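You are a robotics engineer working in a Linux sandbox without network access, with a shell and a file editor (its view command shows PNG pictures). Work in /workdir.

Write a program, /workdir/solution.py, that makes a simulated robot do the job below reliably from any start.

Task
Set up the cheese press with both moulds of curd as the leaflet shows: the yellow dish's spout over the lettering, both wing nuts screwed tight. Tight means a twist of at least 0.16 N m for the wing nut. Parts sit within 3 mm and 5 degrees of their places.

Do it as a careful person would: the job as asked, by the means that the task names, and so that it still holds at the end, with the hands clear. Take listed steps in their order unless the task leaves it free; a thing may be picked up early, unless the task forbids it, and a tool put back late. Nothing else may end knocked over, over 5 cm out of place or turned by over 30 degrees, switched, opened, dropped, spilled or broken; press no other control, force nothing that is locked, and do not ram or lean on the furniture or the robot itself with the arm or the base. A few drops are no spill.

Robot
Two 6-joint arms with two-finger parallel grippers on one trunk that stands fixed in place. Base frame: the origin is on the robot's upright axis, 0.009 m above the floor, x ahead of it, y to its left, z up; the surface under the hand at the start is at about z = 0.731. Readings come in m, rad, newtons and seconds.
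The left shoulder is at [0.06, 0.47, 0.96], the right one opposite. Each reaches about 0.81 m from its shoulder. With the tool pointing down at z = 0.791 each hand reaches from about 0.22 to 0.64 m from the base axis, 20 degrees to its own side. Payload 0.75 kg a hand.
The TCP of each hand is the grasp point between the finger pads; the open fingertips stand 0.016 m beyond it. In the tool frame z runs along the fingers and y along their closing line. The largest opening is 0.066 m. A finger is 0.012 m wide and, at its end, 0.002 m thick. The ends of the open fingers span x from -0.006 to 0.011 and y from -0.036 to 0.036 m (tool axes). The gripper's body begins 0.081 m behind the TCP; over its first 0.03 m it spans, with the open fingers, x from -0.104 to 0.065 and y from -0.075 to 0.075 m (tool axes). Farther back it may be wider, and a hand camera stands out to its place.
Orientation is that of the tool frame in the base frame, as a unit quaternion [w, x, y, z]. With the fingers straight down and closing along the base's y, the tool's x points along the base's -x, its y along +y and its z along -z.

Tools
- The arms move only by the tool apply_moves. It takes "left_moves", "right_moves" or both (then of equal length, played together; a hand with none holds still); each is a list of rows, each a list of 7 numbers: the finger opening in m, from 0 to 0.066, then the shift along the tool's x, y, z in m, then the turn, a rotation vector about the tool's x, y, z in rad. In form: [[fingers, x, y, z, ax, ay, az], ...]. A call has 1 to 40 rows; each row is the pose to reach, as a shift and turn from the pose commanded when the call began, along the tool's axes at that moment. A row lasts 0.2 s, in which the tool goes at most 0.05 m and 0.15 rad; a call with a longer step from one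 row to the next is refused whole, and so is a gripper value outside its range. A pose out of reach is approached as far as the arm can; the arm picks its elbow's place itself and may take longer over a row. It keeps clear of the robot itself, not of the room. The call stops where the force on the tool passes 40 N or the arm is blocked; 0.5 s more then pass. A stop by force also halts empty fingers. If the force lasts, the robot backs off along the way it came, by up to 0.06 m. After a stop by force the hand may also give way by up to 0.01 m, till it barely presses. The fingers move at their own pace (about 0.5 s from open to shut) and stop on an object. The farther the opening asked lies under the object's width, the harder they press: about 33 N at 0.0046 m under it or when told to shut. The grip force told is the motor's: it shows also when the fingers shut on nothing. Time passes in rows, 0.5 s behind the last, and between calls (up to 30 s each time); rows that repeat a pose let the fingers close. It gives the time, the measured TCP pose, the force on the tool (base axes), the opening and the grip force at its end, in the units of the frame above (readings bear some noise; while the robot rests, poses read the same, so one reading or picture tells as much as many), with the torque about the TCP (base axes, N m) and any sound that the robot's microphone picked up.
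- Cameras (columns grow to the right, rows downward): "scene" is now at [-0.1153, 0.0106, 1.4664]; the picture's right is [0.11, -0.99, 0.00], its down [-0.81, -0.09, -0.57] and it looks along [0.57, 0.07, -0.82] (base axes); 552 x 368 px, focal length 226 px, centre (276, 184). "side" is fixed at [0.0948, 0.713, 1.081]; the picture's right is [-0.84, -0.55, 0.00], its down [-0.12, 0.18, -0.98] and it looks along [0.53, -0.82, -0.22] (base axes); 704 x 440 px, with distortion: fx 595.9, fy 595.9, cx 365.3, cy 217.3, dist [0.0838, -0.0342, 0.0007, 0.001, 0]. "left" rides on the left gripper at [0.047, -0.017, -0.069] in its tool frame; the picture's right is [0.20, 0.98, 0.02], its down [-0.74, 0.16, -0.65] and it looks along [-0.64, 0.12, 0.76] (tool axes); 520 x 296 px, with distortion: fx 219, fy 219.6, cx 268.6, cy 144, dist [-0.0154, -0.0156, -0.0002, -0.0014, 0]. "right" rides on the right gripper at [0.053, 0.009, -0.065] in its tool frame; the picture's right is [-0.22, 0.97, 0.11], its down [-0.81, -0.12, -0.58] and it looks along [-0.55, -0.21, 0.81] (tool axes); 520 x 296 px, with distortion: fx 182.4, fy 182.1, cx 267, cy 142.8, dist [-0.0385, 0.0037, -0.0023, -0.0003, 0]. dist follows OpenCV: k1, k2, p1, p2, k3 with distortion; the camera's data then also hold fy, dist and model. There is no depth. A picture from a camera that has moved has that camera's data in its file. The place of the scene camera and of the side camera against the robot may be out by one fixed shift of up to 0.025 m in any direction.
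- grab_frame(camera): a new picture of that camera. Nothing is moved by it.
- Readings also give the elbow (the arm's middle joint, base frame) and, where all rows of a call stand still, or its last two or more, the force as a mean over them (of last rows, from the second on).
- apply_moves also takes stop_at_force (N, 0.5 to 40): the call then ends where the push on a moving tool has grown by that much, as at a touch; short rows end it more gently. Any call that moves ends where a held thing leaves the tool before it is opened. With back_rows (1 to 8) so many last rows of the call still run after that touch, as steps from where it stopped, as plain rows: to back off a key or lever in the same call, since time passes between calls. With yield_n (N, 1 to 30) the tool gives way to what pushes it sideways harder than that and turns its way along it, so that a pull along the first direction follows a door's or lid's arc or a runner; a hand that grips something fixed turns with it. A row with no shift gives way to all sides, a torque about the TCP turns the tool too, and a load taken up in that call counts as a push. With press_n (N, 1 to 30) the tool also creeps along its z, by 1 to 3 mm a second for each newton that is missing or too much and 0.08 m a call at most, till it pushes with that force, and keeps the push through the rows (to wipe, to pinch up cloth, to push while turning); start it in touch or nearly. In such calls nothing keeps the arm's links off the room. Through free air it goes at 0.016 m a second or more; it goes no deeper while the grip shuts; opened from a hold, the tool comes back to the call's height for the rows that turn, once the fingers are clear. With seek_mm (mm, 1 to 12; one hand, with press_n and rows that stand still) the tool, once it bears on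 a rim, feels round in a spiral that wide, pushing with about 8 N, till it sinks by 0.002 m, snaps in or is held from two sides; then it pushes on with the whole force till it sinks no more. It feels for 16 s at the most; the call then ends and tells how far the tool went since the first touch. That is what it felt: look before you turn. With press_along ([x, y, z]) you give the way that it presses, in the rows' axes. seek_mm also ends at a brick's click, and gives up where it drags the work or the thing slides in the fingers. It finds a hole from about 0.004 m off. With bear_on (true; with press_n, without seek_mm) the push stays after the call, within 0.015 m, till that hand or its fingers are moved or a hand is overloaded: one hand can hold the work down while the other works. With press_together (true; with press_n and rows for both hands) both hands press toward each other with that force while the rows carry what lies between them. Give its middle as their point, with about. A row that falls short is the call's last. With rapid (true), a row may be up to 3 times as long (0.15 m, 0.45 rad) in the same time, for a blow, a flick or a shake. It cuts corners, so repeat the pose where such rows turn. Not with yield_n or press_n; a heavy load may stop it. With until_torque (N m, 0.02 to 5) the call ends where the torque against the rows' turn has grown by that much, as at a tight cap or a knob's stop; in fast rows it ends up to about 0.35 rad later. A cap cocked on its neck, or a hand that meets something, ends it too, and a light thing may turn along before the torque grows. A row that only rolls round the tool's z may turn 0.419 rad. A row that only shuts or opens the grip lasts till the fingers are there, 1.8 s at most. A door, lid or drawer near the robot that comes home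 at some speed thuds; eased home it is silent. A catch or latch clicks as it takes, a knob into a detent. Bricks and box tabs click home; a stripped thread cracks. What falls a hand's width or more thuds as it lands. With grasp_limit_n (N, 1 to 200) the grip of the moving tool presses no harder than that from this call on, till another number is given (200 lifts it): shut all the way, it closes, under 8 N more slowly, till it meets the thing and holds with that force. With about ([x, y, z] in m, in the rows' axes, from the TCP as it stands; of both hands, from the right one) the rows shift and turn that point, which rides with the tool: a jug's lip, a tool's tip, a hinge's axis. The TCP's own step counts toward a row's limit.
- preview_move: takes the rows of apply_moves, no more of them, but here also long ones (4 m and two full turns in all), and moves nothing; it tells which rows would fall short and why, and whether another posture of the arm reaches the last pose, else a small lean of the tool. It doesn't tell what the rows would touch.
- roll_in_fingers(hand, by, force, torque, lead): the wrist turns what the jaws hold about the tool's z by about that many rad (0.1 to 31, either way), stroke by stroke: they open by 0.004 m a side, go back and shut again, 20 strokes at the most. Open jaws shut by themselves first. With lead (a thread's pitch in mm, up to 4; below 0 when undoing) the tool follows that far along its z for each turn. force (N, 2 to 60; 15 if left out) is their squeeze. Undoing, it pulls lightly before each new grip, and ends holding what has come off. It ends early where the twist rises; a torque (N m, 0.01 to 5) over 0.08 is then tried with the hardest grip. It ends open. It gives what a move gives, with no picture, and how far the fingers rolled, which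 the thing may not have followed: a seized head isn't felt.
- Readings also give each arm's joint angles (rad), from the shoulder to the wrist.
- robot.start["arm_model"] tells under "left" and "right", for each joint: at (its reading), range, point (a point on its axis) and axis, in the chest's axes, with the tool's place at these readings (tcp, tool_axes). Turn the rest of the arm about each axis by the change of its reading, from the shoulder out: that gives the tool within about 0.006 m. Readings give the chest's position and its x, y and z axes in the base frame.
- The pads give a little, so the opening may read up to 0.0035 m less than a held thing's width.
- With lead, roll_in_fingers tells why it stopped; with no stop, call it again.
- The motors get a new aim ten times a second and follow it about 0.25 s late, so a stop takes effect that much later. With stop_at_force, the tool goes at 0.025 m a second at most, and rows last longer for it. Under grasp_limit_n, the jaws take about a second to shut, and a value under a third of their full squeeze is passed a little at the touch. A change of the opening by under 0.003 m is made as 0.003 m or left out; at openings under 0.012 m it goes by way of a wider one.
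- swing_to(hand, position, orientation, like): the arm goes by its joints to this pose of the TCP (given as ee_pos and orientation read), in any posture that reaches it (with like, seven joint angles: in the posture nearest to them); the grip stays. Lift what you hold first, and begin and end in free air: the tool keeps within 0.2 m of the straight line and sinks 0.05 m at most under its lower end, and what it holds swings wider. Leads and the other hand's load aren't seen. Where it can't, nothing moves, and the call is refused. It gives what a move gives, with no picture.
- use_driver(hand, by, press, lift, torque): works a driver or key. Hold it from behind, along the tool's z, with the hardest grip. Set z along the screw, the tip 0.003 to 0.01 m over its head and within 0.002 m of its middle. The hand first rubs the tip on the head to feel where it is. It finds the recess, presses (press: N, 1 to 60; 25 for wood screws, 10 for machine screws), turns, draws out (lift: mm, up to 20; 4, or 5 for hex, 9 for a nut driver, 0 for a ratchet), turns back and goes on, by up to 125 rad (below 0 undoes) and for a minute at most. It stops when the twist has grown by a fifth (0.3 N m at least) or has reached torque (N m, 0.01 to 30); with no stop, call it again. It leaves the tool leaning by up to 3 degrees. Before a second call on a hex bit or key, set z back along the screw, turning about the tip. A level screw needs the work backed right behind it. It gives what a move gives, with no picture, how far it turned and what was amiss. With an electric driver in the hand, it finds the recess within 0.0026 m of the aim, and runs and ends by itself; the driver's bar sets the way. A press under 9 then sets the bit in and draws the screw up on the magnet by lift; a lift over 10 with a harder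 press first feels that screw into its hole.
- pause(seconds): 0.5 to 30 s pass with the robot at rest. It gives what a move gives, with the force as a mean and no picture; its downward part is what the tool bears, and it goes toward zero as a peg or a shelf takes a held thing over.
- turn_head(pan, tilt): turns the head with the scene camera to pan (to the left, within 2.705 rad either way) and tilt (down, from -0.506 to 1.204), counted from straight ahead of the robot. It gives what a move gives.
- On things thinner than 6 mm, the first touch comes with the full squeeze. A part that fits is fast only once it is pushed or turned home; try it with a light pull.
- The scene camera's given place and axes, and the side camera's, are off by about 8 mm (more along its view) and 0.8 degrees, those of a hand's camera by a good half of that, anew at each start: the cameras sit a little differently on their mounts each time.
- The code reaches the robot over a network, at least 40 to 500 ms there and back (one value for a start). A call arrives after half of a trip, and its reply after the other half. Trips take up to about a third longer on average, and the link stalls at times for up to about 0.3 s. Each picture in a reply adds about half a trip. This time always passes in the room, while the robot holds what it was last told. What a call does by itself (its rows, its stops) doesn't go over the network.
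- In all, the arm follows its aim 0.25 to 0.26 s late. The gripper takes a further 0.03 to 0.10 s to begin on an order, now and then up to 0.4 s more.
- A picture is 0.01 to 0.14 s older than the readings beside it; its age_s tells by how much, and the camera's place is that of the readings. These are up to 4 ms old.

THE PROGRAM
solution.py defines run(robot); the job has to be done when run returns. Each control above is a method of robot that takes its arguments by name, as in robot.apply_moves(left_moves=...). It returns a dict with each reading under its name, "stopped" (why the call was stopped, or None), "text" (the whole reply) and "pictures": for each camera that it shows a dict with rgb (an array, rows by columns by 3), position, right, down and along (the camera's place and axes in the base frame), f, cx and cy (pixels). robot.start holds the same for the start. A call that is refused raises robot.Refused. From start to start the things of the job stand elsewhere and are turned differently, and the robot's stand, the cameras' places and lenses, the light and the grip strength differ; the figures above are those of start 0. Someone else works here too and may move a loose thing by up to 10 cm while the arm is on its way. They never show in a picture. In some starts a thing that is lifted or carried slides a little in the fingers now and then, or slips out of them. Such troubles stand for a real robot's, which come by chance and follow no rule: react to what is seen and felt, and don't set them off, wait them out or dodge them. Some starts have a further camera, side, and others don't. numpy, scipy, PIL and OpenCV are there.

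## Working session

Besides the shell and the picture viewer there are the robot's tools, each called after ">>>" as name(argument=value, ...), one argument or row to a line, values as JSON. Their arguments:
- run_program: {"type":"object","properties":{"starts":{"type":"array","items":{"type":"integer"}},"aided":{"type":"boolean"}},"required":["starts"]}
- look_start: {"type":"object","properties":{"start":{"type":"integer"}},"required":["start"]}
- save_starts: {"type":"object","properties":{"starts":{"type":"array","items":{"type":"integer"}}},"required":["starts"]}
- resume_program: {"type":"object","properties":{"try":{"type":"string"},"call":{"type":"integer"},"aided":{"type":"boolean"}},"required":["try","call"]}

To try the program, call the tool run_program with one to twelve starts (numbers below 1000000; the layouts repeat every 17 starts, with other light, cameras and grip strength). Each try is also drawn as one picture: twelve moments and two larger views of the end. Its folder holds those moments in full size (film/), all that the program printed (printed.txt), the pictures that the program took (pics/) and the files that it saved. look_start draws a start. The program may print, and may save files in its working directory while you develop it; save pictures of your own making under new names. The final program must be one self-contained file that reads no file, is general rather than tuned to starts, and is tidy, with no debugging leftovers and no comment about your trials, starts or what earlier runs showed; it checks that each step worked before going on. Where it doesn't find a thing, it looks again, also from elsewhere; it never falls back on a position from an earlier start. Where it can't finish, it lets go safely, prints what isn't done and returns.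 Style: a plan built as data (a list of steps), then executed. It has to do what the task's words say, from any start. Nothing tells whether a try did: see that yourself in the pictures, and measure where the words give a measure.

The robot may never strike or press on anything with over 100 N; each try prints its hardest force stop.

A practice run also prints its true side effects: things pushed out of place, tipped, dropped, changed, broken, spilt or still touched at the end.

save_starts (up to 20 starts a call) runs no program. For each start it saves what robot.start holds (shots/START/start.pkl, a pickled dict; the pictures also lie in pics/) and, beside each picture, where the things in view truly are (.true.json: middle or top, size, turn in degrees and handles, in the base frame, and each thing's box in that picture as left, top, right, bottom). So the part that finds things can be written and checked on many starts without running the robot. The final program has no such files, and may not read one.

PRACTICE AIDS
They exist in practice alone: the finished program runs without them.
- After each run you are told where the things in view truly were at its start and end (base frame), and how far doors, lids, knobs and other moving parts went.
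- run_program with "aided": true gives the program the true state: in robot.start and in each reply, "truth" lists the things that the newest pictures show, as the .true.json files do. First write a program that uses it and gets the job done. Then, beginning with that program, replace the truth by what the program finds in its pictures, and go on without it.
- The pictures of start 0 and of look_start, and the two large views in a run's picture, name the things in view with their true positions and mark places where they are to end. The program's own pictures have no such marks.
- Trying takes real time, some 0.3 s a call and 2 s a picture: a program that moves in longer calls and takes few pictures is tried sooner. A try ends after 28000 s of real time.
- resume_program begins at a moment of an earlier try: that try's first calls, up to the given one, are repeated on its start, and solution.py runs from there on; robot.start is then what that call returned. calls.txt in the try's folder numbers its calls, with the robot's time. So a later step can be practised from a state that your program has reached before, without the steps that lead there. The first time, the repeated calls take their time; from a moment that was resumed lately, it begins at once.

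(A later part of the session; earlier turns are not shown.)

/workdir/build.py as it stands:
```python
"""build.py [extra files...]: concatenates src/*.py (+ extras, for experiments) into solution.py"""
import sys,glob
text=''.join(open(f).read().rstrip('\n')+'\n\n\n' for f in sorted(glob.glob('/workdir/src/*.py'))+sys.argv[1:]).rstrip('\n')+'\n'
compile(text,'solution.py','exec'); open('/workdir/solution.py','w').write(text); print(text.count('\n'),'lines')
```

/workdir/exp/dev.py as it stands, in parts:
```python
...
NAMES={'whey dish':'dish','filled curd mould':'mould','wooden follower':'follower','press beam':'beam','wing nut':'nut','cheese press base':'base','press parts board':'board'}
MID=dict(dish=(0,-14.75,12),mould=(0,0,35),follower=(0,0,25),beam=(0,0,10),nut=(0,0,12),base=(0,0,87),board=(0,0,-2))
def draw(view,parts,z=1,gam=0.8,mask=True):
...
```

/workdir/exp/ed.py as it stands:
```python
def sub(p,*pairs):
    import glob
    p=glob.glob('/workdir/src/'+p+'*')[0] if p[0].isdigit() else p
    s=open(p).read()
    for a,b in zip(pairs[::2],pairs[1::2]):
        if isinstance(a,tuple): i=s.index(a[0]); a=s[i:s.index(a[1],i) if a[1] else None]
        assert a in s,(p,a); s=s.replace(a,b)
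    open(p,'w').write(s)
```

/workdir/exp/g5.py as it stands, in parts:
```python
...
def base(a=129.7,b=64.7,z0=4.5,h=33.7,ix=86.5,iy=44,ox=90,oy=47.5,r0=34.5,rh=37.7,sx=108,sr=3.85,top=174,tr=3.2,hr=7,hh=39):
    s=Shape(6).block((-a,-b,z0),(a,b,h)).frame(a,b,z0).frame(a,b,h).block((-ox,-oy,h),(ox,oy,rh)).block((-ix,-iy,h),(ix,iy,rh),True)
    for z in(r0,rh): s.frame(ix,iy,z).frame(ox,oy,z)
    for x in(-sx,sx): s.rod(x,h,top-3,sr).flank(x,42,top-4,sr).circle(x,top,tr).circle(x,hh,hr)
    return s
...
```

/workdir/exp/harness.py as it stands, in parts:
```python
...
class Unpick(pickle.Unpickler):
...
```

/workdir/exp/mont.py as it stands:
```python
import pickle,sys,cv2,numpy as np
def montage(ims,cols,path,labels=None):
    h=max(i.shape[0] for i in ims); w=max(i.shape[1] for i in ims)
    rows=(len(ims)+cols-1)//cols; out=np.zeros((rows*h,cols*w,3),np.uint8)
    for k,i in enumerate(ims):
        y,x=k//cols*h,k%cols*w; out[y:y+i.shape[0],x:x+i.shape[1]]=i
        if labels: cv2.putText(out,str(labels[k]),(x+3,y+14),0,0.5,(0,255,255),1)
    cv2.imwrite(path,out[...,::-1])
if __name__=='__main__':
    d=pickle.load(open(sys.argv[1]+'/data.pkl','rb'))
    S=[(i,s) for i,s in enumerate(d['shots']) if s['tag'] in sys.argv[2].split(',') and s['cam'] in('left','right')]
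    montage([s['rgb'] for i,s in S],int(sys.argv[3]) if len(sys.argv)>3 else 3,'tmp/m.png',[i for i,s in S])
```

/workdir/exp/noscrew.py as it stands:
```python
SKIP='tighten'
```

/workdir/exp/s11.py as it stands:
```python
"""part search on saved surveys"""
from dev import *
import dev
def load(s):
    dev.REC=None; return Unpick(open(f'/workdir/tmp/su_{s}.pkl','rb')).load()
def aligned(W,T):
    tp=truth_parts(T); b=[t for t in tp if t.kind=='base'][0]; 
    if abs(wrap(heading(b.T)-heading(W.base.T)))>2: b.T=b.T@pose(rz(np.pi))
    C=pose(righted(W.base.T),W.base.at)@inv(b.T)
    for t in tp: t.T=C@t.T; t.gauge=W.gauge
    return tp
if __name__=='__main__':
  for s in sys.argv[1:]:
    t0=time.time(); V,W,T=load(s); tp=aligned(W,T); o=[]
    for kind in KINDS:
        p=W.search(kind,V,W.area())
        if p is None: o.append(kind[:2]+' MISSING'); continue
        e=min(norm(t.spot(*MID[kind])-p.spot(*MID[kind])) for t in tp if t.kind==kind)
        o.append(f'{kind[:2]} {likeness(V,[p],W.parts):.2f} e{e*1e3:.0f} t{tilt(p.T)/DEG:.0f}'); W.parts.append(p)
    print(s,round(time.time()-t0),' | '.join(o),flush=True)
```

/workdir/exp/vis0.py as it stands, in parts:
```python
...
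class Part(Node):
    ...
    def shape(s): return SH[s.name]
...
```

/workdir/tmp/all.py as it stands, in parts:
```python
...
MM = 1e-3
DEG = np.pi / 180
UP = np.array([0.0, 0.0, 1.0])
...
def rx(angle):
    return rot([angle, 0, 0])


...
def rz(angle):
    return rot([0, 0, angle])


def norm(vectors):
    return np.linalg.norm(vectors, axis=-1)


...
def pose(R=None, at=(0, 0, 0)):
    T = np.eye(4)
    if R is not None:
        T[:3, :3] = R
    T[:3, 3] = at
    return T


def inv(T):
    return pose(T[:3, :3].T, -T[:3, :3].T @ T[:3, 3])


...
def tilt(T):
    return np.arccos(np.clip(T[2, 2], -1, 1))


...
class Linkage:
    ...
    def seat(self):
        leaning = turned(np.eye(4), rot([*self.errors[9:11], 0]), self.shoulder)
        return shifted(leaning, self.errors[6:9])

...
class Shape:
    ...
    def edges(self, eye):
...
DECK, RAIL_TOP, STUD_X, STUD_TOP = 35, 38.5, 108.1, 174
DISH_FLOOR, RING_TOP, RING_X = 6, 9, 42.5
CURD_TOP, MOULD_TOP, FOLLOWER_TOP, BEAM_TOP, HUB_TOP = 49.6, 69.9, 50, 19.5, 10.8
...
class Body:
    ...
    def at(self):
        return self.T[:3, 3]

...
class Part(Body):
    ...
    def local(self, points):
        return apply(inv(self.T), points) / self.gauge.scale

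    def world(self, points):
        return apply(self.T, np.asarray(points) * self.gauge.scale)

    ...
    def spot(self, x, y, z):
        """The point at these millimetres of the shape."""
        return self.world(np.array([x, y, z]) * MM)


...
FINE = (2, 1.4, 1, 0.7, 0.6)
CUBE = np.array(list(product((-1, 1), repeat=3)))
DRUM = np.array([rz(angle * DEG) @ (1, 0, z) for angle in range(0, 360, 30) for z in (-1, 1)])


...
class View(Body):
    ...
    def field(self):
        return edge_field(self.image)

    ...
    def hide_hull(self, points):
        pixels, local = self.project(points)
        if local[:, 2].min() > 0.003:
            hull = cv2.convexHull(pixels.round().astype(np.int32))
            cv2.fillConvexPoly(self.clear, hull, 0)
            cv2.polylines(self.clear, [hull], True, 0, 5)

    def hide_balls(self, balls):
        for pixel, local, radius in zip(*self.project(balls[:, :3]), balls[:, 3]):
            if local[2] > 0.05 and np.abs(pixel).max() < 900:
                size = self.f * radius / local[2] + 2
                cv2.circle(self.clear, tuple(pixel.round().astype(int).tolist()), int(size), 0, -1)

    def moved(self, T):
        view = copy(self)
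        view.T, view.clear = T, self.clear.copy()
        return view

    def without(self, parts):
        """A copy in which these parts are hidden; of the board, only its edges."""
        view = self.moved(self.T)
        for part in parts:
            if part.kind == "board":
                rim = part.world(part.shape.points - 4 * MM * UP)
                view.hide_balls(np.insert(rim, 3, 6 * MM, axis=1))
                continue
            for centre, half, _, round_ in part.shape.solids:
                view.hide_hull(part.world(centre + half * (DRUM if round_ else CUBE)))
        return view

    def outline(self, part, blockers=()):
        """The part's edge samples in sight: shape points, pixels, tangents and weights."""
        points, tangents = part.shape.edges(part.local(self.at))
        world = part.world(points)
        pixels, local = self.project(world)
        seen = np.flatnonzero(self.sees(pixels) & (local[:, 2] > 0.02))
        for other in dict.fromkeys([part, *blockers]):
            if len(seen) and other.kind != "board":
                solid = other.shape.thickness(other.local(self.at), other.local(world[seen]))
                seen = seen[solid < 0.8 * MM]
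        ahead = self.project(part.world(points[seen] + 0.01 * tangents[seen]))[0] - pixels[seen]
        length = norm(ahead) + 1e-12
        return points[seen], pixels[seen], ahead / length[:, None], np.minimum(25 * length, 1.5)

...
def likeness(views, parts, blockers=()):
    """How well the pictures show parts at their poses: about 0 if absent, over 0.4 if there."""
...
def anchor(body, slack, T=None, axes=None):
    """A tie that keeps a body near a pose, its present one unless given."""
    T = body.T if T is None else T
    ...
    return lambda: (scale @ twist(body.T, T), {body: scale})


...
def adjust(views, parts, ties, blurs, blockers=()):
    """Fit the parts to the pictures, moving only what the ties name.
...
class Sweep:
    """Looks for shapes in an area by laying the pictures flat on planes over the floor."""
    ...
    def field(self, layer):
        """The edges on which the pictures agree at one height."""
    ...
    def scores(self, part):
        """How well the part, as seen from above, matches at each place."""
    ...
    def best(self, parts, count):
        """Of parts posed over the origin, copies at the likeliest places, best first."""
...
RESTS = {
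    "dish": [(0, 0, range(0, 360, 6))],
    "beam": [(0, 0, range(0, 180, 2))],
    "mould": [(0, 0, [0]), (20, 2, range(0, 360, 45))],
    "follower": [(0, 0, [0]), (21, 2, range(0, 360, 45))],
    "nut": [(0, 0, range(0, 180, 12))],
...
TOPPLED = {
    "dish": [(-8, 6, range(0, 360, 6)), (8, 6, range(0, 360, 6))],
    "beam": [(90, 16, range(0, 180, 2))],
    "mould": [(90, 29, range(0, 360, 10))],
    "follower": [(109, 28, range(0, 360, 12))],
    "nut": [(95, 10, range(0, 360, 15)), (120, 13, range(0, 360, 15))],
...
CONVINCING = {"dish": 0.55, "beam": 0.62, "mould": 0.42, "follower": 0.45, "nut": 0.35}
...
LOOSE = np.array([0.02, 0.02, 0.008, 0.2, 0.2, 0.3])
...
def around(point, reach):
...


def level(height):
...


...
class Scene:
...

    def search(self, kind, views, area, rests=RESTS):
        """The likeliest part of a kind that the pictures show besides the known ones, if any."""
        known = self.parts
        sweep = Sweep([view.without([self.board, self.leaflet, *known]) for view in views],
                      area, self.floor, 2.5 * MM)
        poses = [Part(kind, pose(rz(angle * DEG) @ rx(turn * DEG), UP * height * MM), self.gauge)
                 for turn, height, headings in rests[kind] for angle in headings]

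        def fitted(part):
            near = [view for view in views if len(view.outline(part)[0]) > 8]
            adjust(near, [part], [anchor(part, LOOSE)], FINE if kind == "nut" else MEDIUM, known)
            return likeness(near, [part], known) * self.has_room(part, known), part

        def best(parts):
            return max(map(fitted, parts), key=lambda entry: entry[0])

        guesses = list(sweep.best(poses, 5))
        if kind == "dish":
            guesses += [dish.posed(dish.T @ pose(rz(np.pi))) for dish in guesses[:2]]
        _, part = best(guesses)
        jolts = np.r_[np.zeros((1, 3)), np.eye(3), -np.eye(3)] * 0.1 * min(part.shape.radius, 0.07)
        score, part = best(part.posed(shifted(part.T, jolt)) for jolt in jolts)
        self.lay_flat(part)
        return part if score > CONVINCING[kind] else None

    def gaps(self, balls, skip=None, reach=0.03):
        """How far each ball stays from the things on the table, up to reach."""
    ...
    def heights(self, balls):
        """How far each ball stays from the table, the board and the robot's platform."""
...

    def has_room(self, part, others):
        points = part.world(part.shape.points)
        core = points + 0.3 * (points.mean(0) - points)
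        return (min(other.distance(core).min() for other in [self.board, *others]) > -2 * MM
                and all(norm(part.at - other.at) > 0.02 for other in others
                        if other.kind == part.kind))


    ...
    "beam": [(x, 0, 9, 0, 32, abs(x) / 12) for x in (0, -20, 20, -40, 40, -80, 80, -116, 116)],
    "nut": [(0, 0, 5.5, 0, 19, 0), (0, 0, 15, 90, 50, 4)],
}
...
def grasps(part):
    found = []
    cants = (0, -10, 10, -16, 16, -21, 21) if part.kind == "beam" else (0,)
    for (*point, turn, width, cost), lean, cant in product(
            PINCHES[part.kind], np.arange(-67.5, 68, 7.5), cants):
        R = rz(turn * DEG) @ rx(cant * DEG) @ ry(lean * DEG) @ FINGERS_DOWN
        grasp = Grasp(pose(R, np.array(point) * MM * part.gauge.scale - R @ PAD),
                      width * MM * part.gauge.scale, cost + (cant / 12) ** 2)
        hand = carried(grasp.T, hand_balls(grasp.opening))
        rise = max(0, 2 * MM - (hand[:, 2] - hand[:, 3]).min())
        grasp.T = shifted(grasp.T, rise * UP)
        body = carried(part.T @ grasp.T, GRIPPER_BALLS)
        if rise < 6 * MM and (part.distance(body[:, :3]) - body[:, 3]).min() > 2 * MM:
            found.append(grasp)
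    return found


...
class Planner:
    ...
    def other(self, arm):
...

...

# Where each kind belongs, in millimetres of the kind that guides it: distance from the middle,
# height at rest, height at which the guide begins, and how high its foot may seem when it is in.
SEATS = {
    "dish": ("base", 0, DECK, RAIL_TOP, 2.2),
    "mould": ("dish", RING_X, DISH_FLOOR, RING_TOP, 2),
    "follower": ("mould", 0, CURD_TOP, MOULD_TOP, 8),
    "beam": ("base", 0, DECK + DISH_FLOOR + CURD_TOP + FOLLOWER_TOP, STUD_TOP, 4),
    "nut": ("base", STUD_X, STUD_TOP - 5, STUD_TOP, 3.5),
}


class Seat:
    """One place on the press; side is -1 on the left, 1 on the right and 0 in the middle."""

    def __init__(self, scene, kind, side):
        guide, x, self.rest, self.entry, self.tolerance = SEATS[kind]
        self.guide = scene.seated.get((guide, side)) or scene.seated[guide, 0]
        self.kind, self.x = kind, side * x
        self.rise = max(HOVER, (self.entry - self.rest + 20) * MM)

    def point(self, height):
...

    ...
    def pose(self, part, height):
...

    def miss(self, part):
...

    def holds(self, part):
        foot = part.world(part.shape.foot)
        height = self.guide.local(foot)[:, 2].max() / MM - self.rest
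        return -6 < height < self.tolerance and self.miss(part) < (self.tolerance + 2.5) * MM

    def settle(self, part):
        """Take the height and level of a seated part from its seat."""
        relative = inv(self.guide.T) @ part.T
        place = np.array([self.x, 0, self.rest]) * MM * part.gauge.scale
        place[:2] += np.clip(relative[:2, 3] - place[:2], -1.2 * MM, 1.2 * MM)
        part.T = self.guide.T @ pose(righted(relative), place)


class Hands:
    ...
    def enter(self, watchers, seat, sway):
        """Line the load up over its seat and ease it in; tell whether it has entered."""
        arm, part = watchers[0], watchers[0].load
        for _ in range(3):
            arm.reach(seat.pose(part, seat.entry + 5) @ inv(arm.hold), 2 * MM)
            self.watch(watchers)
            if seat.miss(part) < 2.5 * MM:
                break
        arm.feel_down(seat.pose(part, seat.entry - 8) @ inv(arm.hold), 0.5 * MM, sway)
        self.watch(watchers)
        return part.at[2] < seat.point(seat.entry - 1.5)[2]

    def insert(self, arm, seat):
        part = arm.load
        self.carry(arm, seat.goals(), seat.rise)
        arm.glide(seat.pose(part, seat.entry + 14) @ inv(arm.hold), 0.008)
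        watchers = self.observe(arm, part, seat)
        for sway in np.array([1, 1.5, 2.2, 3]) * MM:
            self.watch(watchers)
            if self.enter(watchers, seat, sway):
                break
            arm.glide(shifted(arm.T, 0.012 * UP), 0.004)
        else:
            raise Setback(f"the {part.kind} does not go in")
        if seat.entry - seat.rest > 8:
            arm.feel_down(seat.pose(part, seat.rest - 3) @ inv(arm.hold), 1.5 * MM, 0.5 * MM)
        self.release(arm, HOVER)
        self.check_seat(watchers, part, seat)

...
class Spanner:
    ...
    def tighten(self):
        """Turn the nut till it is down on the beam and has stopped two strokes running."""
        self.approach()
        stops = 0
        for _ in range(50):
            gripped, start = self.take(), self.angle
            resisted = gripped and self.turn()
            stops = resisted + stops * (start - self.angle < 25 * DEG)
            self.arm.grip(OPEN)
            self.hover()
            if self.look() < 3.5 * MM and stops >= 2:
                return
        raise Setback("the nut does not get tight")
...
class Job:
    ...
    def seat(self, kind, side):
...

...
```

View /workdir/tmp/m.png

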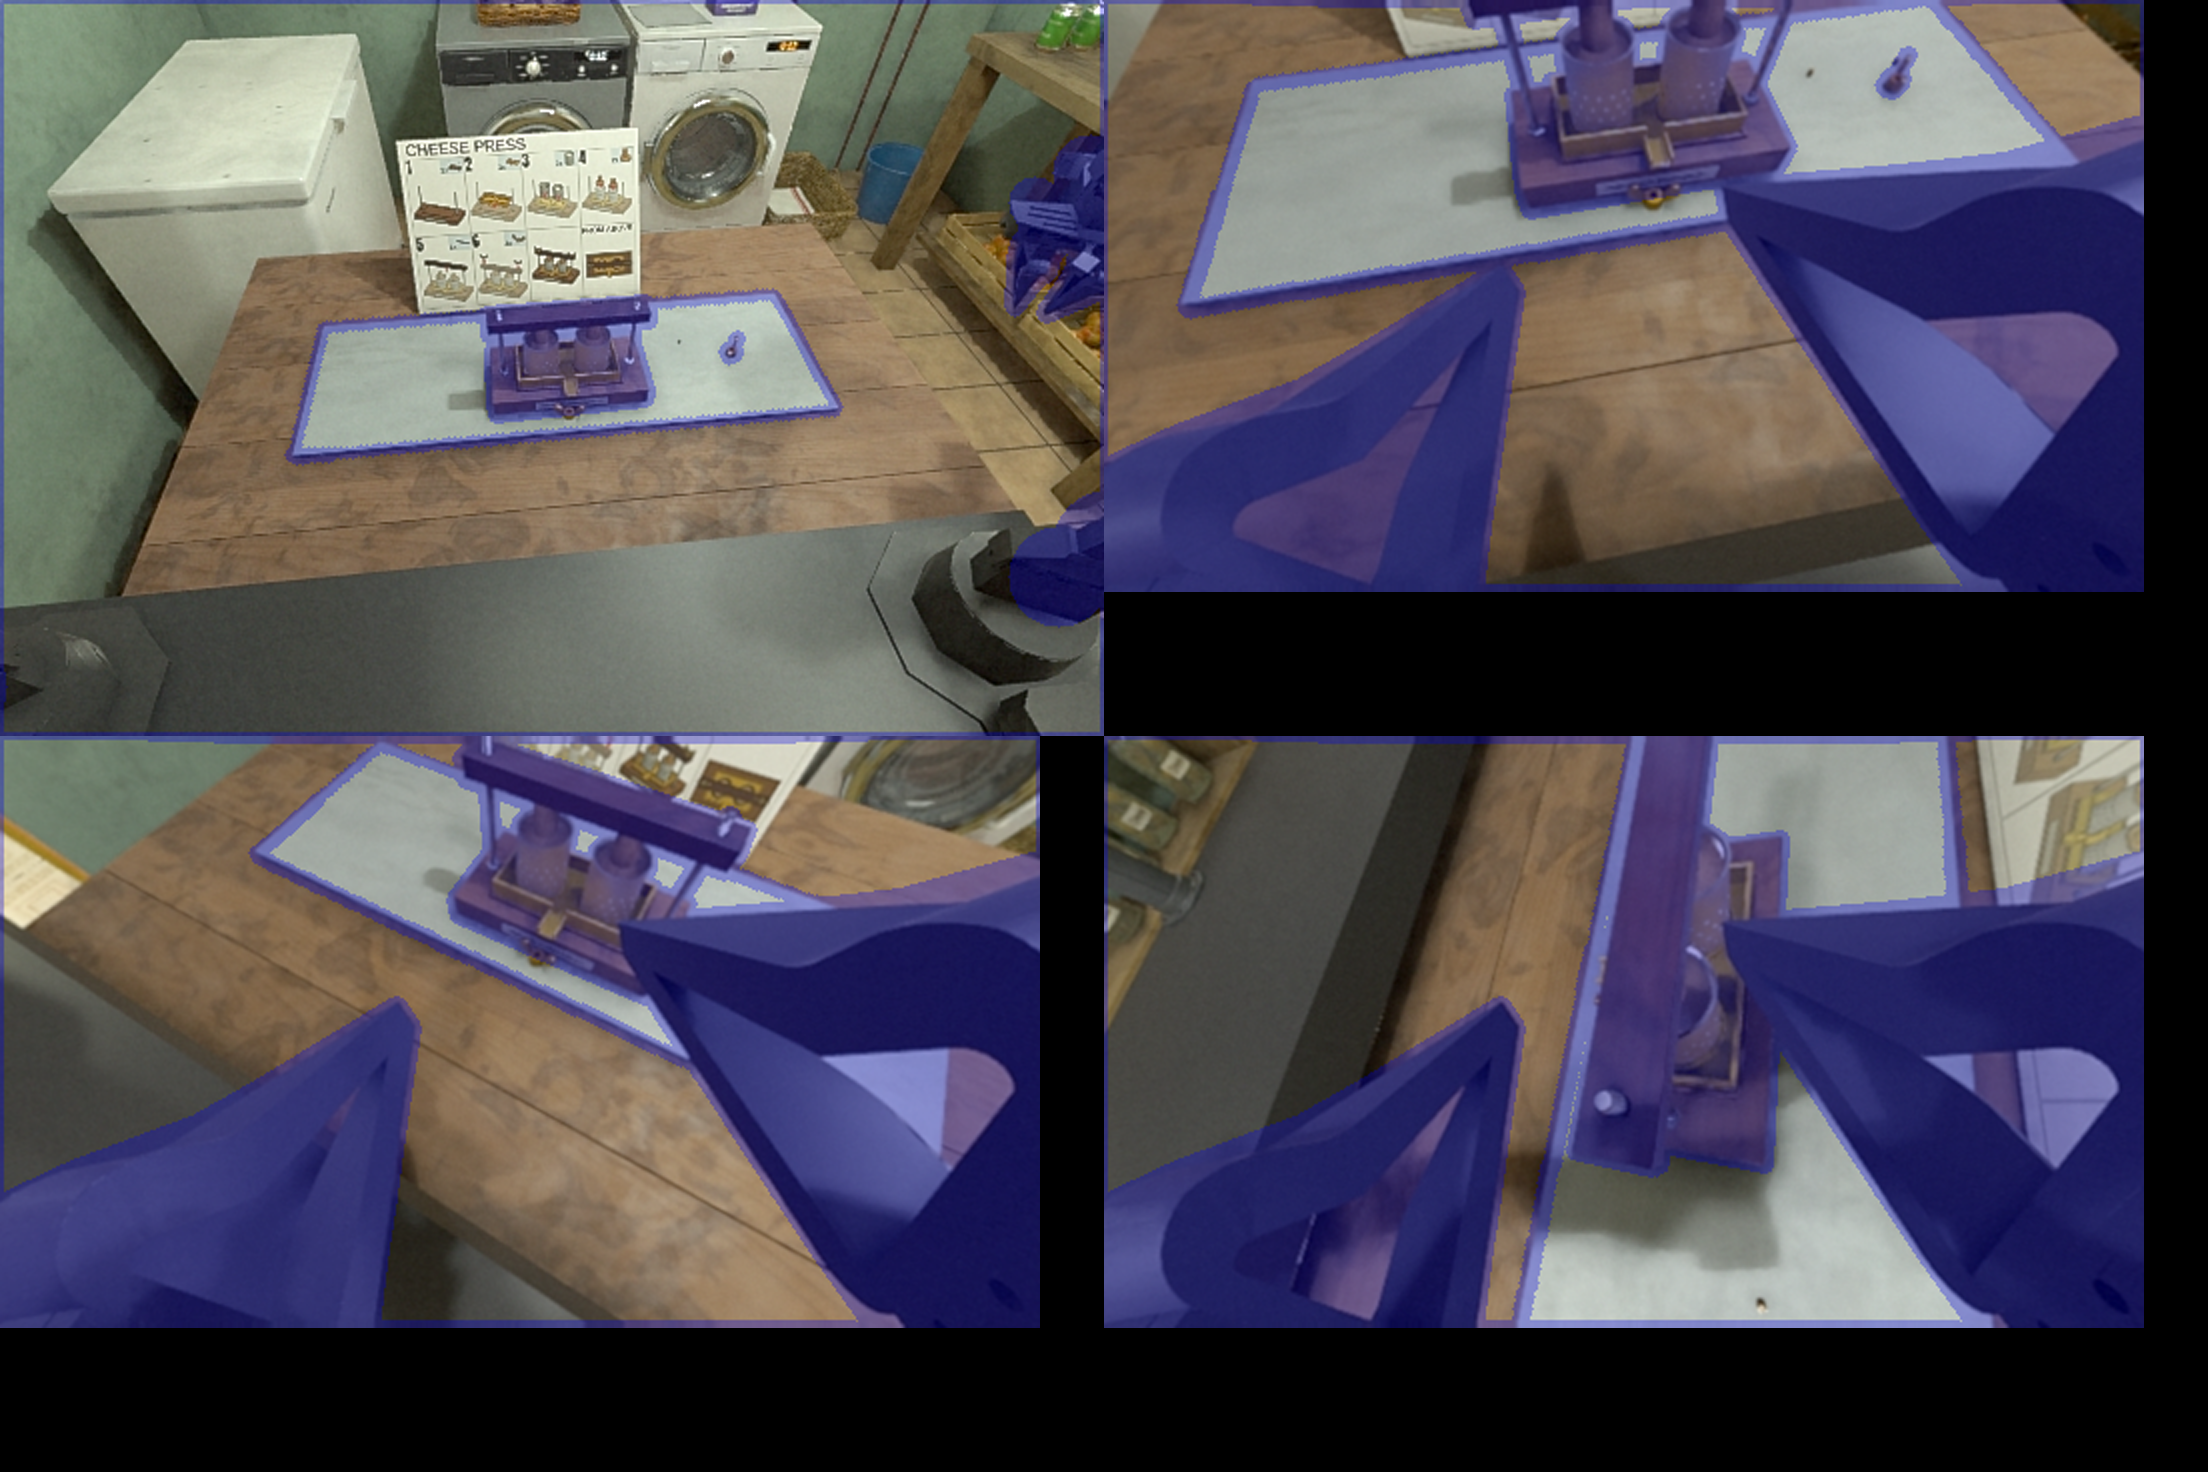

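```bash
cd /workdir/exp; python - <<'EOF'
from ed import sub
sub('60',('# Where each kind belongs','class Seat'),'''# Where each kind belongs, in millimetres of the kind that guides it: distance from the middle,
# height at rest, height at which the guide begins, and the heights under which all of its foot
# is seen when it has entered and when it rests.
SEATS = {
    "dish": ("base", 0, DECK, RAIL_TOP, 39, 37.8),
    "mould": ("dish", RING_X, DISH_FLOOR, RING_TOP, 8.3, 8),
    "follower": ("mould", 0, CURD_TOP, MOULD_TOP, 67, 58),
    "beam": ("base", 0, DECK + DISH_FLOOR + CURD_TOP + FOLLOWER_TOP, STUD_TOP, 172, 144.5),
    "nut": ("base", STUD_X, STUD_TOP - 5, STUD_TOP, 172.6, 172.6),
}


''','guide, x, self.rest, self.entry, self.tolerance = SEATS[kind]','guide, x, self.rest, self.entry, self.entered, self.rested = SEATS[kind]',
('    def holds(self, part):','    def settle'),'''    def height(self, part):
        return self.guide.local(part.world(part.shape.foot))[:, 2].max() / MM

    def holds(self, part):
        play = self.rested - self.rest + 2.5
        return self.rest - 6 < self.height(part) < self.rested and self.miss(part) < play * MM

''','return part.at[2] < seat.point(seat.entry - 1.5)[2]','return seat.height(part) < seat.entered',
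'@ inv(arm.hold), 0.008)','@ inv(arm.hold), 0.005)','np.array([1, 1.5, 2.2, 3]) * MM','np.array([1, 1.5, 2.2] * 2) * MM')
sub('45','(0, 0, 5.5, 0, 19, 0), (0, 0, 15, 90, 50, 4)','(0, 0, 4, 0, 19, 0), (0, 0, 15, 90, 50, 3)','rise = max(0, 2 * MM - ','rise = max(0, 0.5 * MM - ')
sub('65','3.5 * MM and stops','4.5 * MM and stops')
sub('20',('    def without(','    def outline('),'''    def without(self, parts):
        """A copy in which the leaflet and the edges of the other parts are hidden."""
        view = self.moved(self.T)
        for part in parts:
            if part.kind == "leaflet":
                centre, half, *_ = part.shape.solids[0]
                view.hide_hull(part.world(centre + half * CUBE))
            elif len(points := self.outline(part, parts)[0]):
                sunk = 4 * MM * (part.kind == "board")
                view.hide_balls(np.insert(part.world(points - sunk * UP), 3, 1.5 * sunk, axis=1))
        return view

''','DRUM = np.array([rz(angle * DEG) @ (1, 0, z) for angle in range(0, 360, 30) for z in (-1, 1)])\n','')
sub('30',('    def search(','        poses = [Part'),'''    def search(self, kind, views, area, rests=RESTS, floor=None):
        """The likeliest part of a kind that the pictures show besides the known ones, if any."""
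        known = self.parts
        sweep = Sweep([view.without([self.board, self.leaflet, *known]) for view in views],
                      area, floor or self.floor, 2.5 * MM)
''','''        guesses = list(sweep.best(poses, 5))
''','''        guesses = sorted(sweep.best(poses, 40), key=lambda part: not self.may_rest(part))[:6]
''','self.has_room(part, known)','self.may_rest(part)',('    def has_room(',None),'''    def may_rest(self, part):
        """Whether a part at this pose would touch something without being inside it."""
        def gap(points):
            balls = np.insert(points, 3, 0, axis=1)
            return min(self.gaps(balls).min(), self.heights(balls).min())

        points = part.world(part.shape.points)
        twins = [other for other in self.parts if other.kind == part.kind]
        return (gap(points) < 0.01 and gap(points + 0.3 * (points.mean(0) - points)) > -3 * MM
                and all(norm(part.at - twin.at) > 0.02 for twin in twins))


''')
EOF
tail -5 ../src/30*; head -3 ../src/40*
cat > s16.py <<'EOF'
from dev import *
import dev
dev.REC=None
V,W,T,kind,area=Unpick(open(f'/workdir/tmp/se_{sys.argv[1]}.pkl','rb')).load()
print([(t['centre'],t['yaw'],t['tilt']) for t in T if NAMES.get(t['name'])==kind][:2])
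for rests in (RESTS,TOPPLED):
  for h in (None,38,58,92,111,160):
    t0=time.time(); CONVINCING[kind]=0
    p=W.search(kind,V,area if h is None else around(W.base.at,.14),rests,h and level(W.base.spot(0,0,h)[2]))
    print(h,p and (p.spot(*MID[kind]),round(tilt(p.T)/DEG),round(likeness(V,[p],W.parts),2),[round(likeness([v],[p],W.parts),2) for v in V]),round(time.time()-t0,1))
EOF
python s16.py 029_start23_404
A="026_start18 026_start19 026_start23 026_start26 018_start0 018_start9 018_start10 018_start13"; B="014_start3 014_start6 014_start7 014_start8 014_start11 014_start12 014_start14"
(python s11.py $A & python s11.py $B; wait)
```

```text
        twins = [other for other in self.parts if other.kind == part.kind]
        return (gap(points) < 0.01 and gap(points + 0.3 * (points.mean(0) - points)) > -3 * MM
                and all(norm(part.at - twin.at) > 0.02 for twin in twins))


# ----------------------------------------------------------------------- arms

class Machine:
[([0.544, -0.374, 0.763], -34.0, 0), ([0.439, -0.08, 0.763], -99.0, 0)]
None (array([ 0.44, -0.17,  0.76]), 13, 0.37, [0.25, 0.4, 0.3, 0.46]) 1.1
38 (array([ 0.45, -0.12,  0.79]), 7, 0.27, [0.25, 0.21, 0.2, 0.49]) 1.0
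58 (array([ 0.56, -0.03,  0.81]), 1, 0.35, [0.03, 0.05, 0.22, 0.36]) 0.9
92 (array([ 0.5 , -0.17,  0.84]), 20, 0.29, [0.15, 0.39, 0.24, -0.03]) 0.9
111 (array([ 0.51, -0.08,  0.85]), 10, 0.24, [0.09, 0.34, 0.18, 0.04]) 0.9
160 (array([ 0.49, -0.21,  0.92]), 12, 0.21, [0.06, 0.0, 0.34, 0.13]) 0.8
None (array([0.48, 0.1 , 0.76]), 60, 0.21, [0.27, 0.21, 0.14, 0.0]) 1.2
38 (array([ 0.46, -0.14,  0.8 ]), 115, 0.33, [0.26, 0.33, 0.19, 0.55]) 1.2
58 (array([ 0.47, -0.15,  0.81]), 120, 0.37, [0.13, 0.33, 0.46, 0.56]) 1.2
92 (array([ 0.54, -0.19,  0.87]), 95, 0.31, [0.0, 0.0, 0.17, 0.31]) 1.0
111 (array([ 0.54, -0.2 ,  0.87]), 117, 0.3, [0.11, 0.0, 0.25, 0.3]) 1.1
160 (array([ 0.56, -0.19,  0.91]), 100, 0.19, [-0.0, 0.0, 0.25, 0.2]) 1.0
014_start3 38 di 0.77 e4 t0 | be 0.84 e2 t0 | mo 0.68 e4 t0 | mo 0.67 e3 t0 | fo 0.84 e2 t0 | fo 0.75 e4 t0 | nu 0.48 e3 t0 | nu 0.48 e3 t0
026_start18 40 di 0.74 e1 t0 | be 0.88 e0 t0 | mo 0.72 e1 t0 | mo 0.71 e1 t0 | fo 0.75 e1 t18 | fo 0.67 e2 t20 | nu 0.62 e0 t0 | nu 0.43 e1 t0
026_start19 36 di 0.75 e3 t0 | be 0.79 e1 t0 | mo 0.68 e2 t0 | mo MISSING | fo 0.85 e2 t0 | fo 0.75 e2 t0 | nu 0.52 e2 t0 | nu 0.40 e4 t0
014_start6 38 di 0.76 e2 t0 | be 0.83 e1 t0 | mo 0.74 e2 t0 | mo 0.73 e2 t0 | fo 0.80 e1 t0 | fo 0.74 e2 t0 | nu 0.59 e1 t0 | nu 0.58 e1 t0
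014_start7 35 di 0.74 e3 t0 | be 0.89 e0 t0 | mo 0.70 e2 t0 | mo 0.68 e2 t0 | fo 0.86 e1 t0 | fo 0.74 e2 t0 | nu 0.61 e1 t0 | nu 0.54 e1 t0
026_start23 38 di 0.74 e2 t0 | be 0.85 e1 t0 | mo 0.70 e3 t0 | mo 0.69 e2 t0 | fo 0.80 e1 t0 | fo 0.74 e2 t0 | nu 0.60 e2 t0 | nu 0.56 e2 t0
014_start8 37 di 0.75 e1 t0 | be 0.86 e0 t0 | mo 0.66 e0 t0 | mo 0.68 e1 t0 | fo 0.75 e1 t0 | fo 0.72 e0 t0 | nu 0.59 e1 t0 | nu 0.56 e1 t0
026_start26 40 di 0.70 e29 t7 | be 0.80 e1 t0 | mo 0.73 e1 t0 | mo 0.68 e1 t0 | fo 0.80 e3 t0 | fo 0.77 e2 t0 | nu 0.48 e495 t18 | nu 0.46 e2 t0
014_start11 38 di 0.75 e2 t0 | be 0.84 e1 t0 | mo 0.68 e2 t0 | mo 0.71 e2 t0 | fo 0.78 e1 t0 | fo 0.67 e2 t0 | nu 0.52 e1 t0 | nu 0.51 e1 t0
018_start0 38 di 0.75 e2 t6 | be 0.85 e2 t0 | mo 0.70 e2 t0 | mo 0.66 e3 t0 | fo 0.82 e1 t0 | fo MISSING | nu 0.60 e2 t0 | nu 0.52 e1 t0
014_start12 40 di 0.76 e2 t0 | be 0.85 e1 t0 | mo 0.71 e2 t0 | mo 0.67 e2 t0 | fo 0.81 e1 t0 | fo 0.81 e1 t0 | nu 0.62 e0 t0 | nu 0.45 e1 t0
018_start9 38 di MISSING | be 0.78 e2 t0 | mo 0.73 e1 t0 | mo 0.63 e2 t0 | fo 0.83 e3 t0 | fo 0.81 e2 t0 | nu 0.49 e2 t0 | nu 0.48 e4 t0
014_start14 39 di 0.76 e2 t0 | be 0.86 e1 t0 | mo 0.72 e2 t0 | mo 0.69 e3 t0 | fo 0.78 e1 t0 | fo 0.74 e2 t0 | nu 0.55 e2 t0 | nu 0.51 e562 t5
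018_start10 39 di 0.76 e3 t0 | be 0.84 e2 t0 | mo 0.69 e3 t23 | mo 0.69 e1 t0 | fo 0.79 e3 t0 | fo 0.71 e4 t0 | nu 0.59 e2 t0 | nu 0.51 e3 t0
018_start13 38 di 0.76 e2 t6 | be 0.89 e1 t0 | mo 0.68 e2 t0 | mo 0.70 e1 t0 | fo 0.79 e3 t0 | fo 0.78 e3 t0 | nu 0.57 e1 t0 | nu 0.48 e4 t0
```

```bash
cd /workdir/exp; cat > s17.py <<'EOF'
from s11 import *
dev.REC=None
V,W,T,kind,area=Unpick(open(f'/workdir/tmp/se_{sys.argv[1]}.pkl','rb')).load()
t=min((t for t in aligned(W,T) if t.kind==kind),key=lambda t:norm(t.at[:2]-area.mean(1)))
print(t.at,[round(likeness([v],[t],W.parts),2) for v in V],W.may_rest(t))
adjust(V,[t],[anchor(t,LOOSE)],FINE,W.parts); print(t.at,likeness(V,[t],W.parts),[round(likeness([v],[t],W.parts),2) for v in V],W.may_rest(t))
VM=[v.without([W.board,W.leaflet,*W.parts]) for v in V]
sw=Sweep(VM,area,W.floor,2.5*MM)
poses=[Part(kind, pose(rz(angle * DEG) @ rx(turn * DEG), UP * height * MM), W.gauge) for turn, height, headings in RESTS[kind] for angle in headings]
print([round(norm(p.at-t.at)*1e3) for p in sw.best(poses,40)])
S=np.max([sw.scores(p) for p in poses],0); print(S.max())
I=[cv2.resize((np.clip(x,0,1)*255).astype(np.uint8)[...,None].repeat(3,2),None,fx=3,fy=3) for x in (S*3,*(norm(sw.field(k))*1.5 for k in (0,2,4)))]
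montage([np.hstack(I[:2]),np.hstack(I[2:]),*[draw(v,[t],z=4)[100:700,600:1500] for v in VM[1:3]]],2,'/workdir/tmp/m.png')
EOF
python s17.py 029_start23_404
```

```text
[ 0.44 -0.07  0.75] [0.32, 0.4, 0.36, 0.35] True
[ 0.44 -0.07  0.75] 0.4644122302559332 [0.36, 0.49, 0.44, 0.34] True
[93, 161, 190, 86, 32, 113, 37, 197, 138, 164, 5, 182, 170, 160, 151, 25, 82, 125, 70, 156, 166, 81, 161, 70, 63, 118, 94, 96, 54, 137, 143, 119, 124, 158, 140, 208, 25, 131, 23, 173]
0.27695601240306233
```

View /workdir/tmp/m.png

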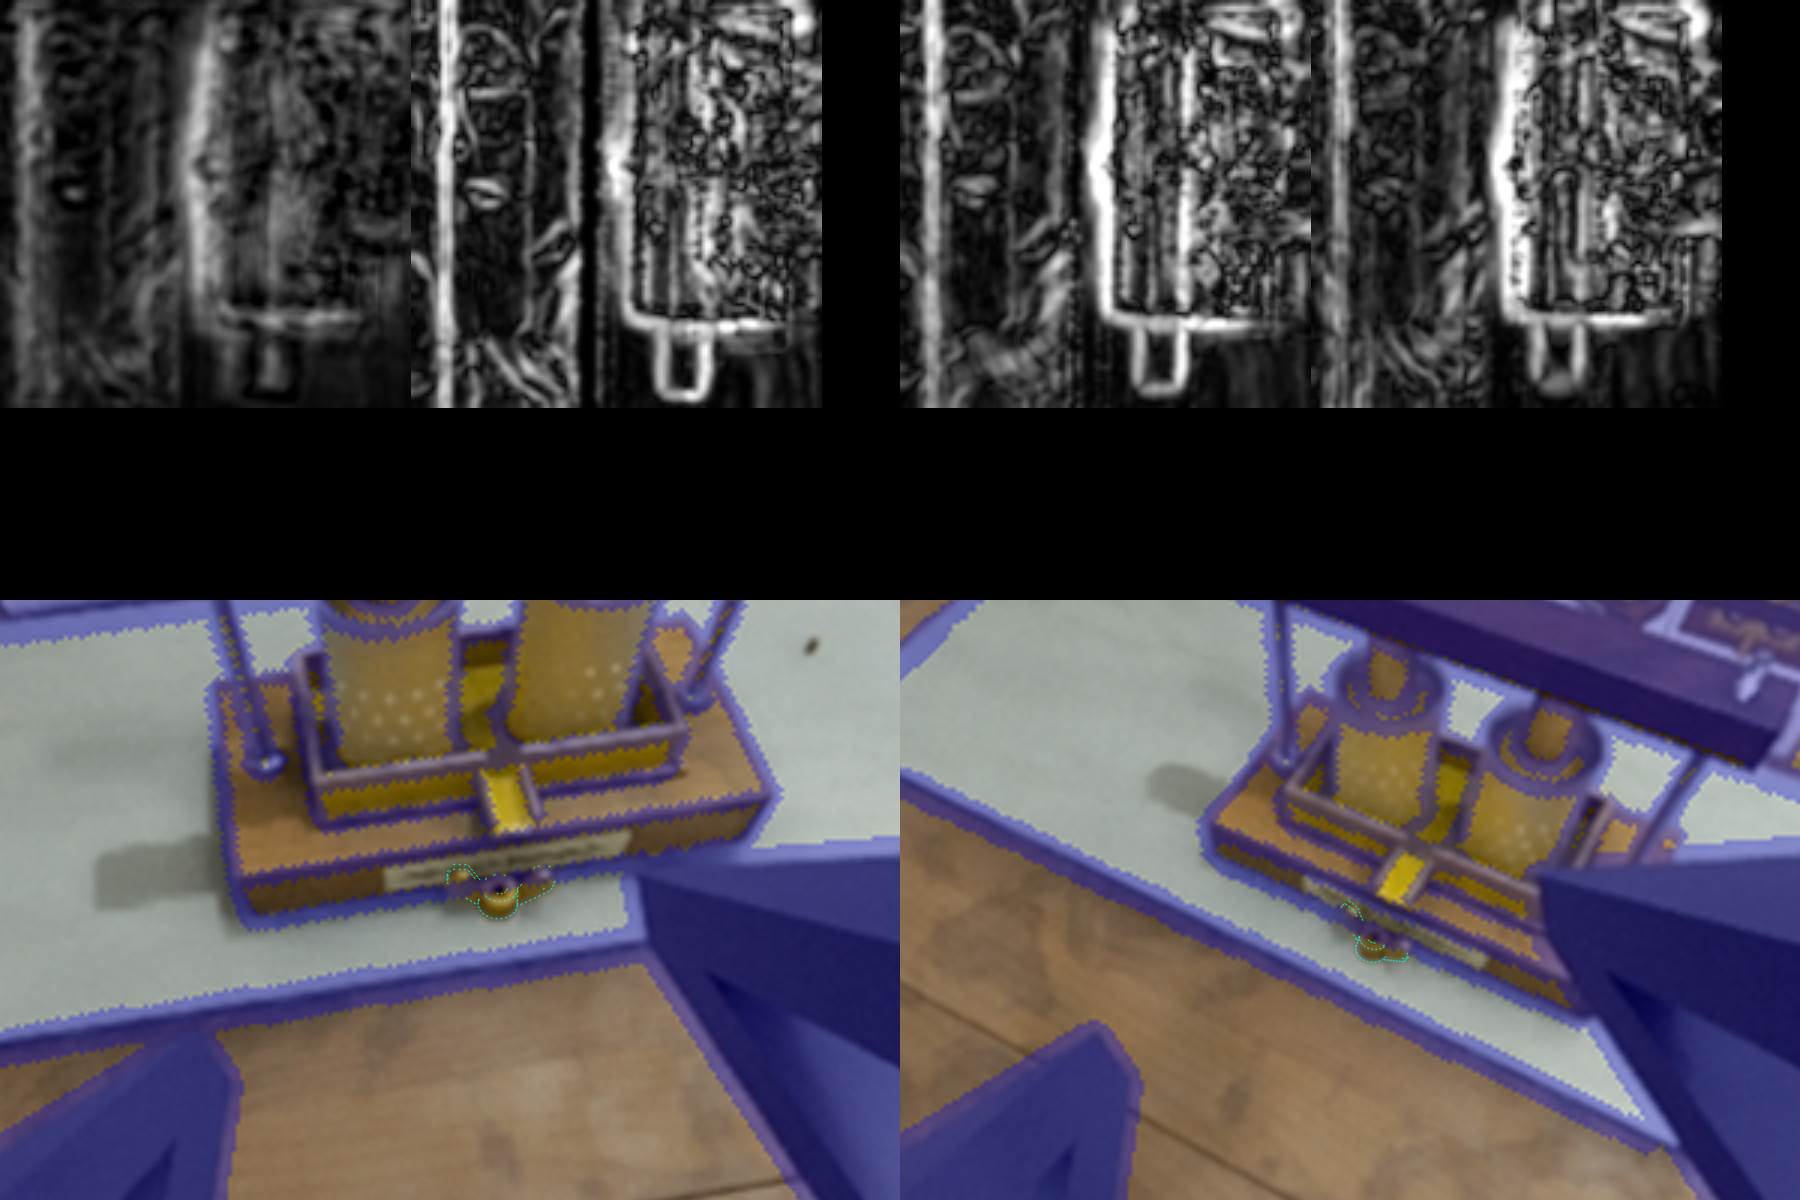

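```bash
cd /workdir/exp; cp -r ../src ../tmp/src_linemask; python - <<'EOF'
from ed import sub
sub('20',('    def without(','    def outline('),'''    def without(self, parts):
        """A copy in which these parts are hidden; of the board, only its edges."""
        view = self.moved(self.T)
        for part in parts:
            if part.kind == "board":
                rim = part.world(part.shape.points - 4 * MM * UP)
                view.hide_balls(np.insert(rim, 3, 6 * MM, axis=1))
                continue
            for centre, half, _, round_ in part.shape.solids:
                view.hide_hull(part.world(centre + half * (DRUM if round_ else CUBE)))
        return view

''','''repeat=3)))
''','''repeat=3)))
DRUM = np.array([rz(angle * DEG) @ (1, 0, z) for angle in range(0, 360, 30) for z in (-1, 1)])
''')
sub('30','sweep.best(poses, 40)','sweep.best(poses, 10)')
EOF
A="026_start18 026_start19 026_start23 026_start26 018_start0 018_start9 018_start10 018_start13"; B="014_start3 014_start6 014_start7 014_start8 014_start11 014_start12 014_start14"
(python s11.py $A & python s11.py $B; wait) | grep -E "MISS|e[0-9][0-9]|e[6-9]"; cd ..; python build.py exp/harness.py exp/full.py exp/noscrew.py
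```

```text
026_start19 36 di 0.75 e3 t0 | be 0.79 e1 t0 | mo 0.68 e2 t0 | mo MISSING | fo 0.85 e2 t0 | fo 0.75 e2 t0 | nu 0.52 e1 t0 | nu 0.40 e4 t0
2246 lines
```

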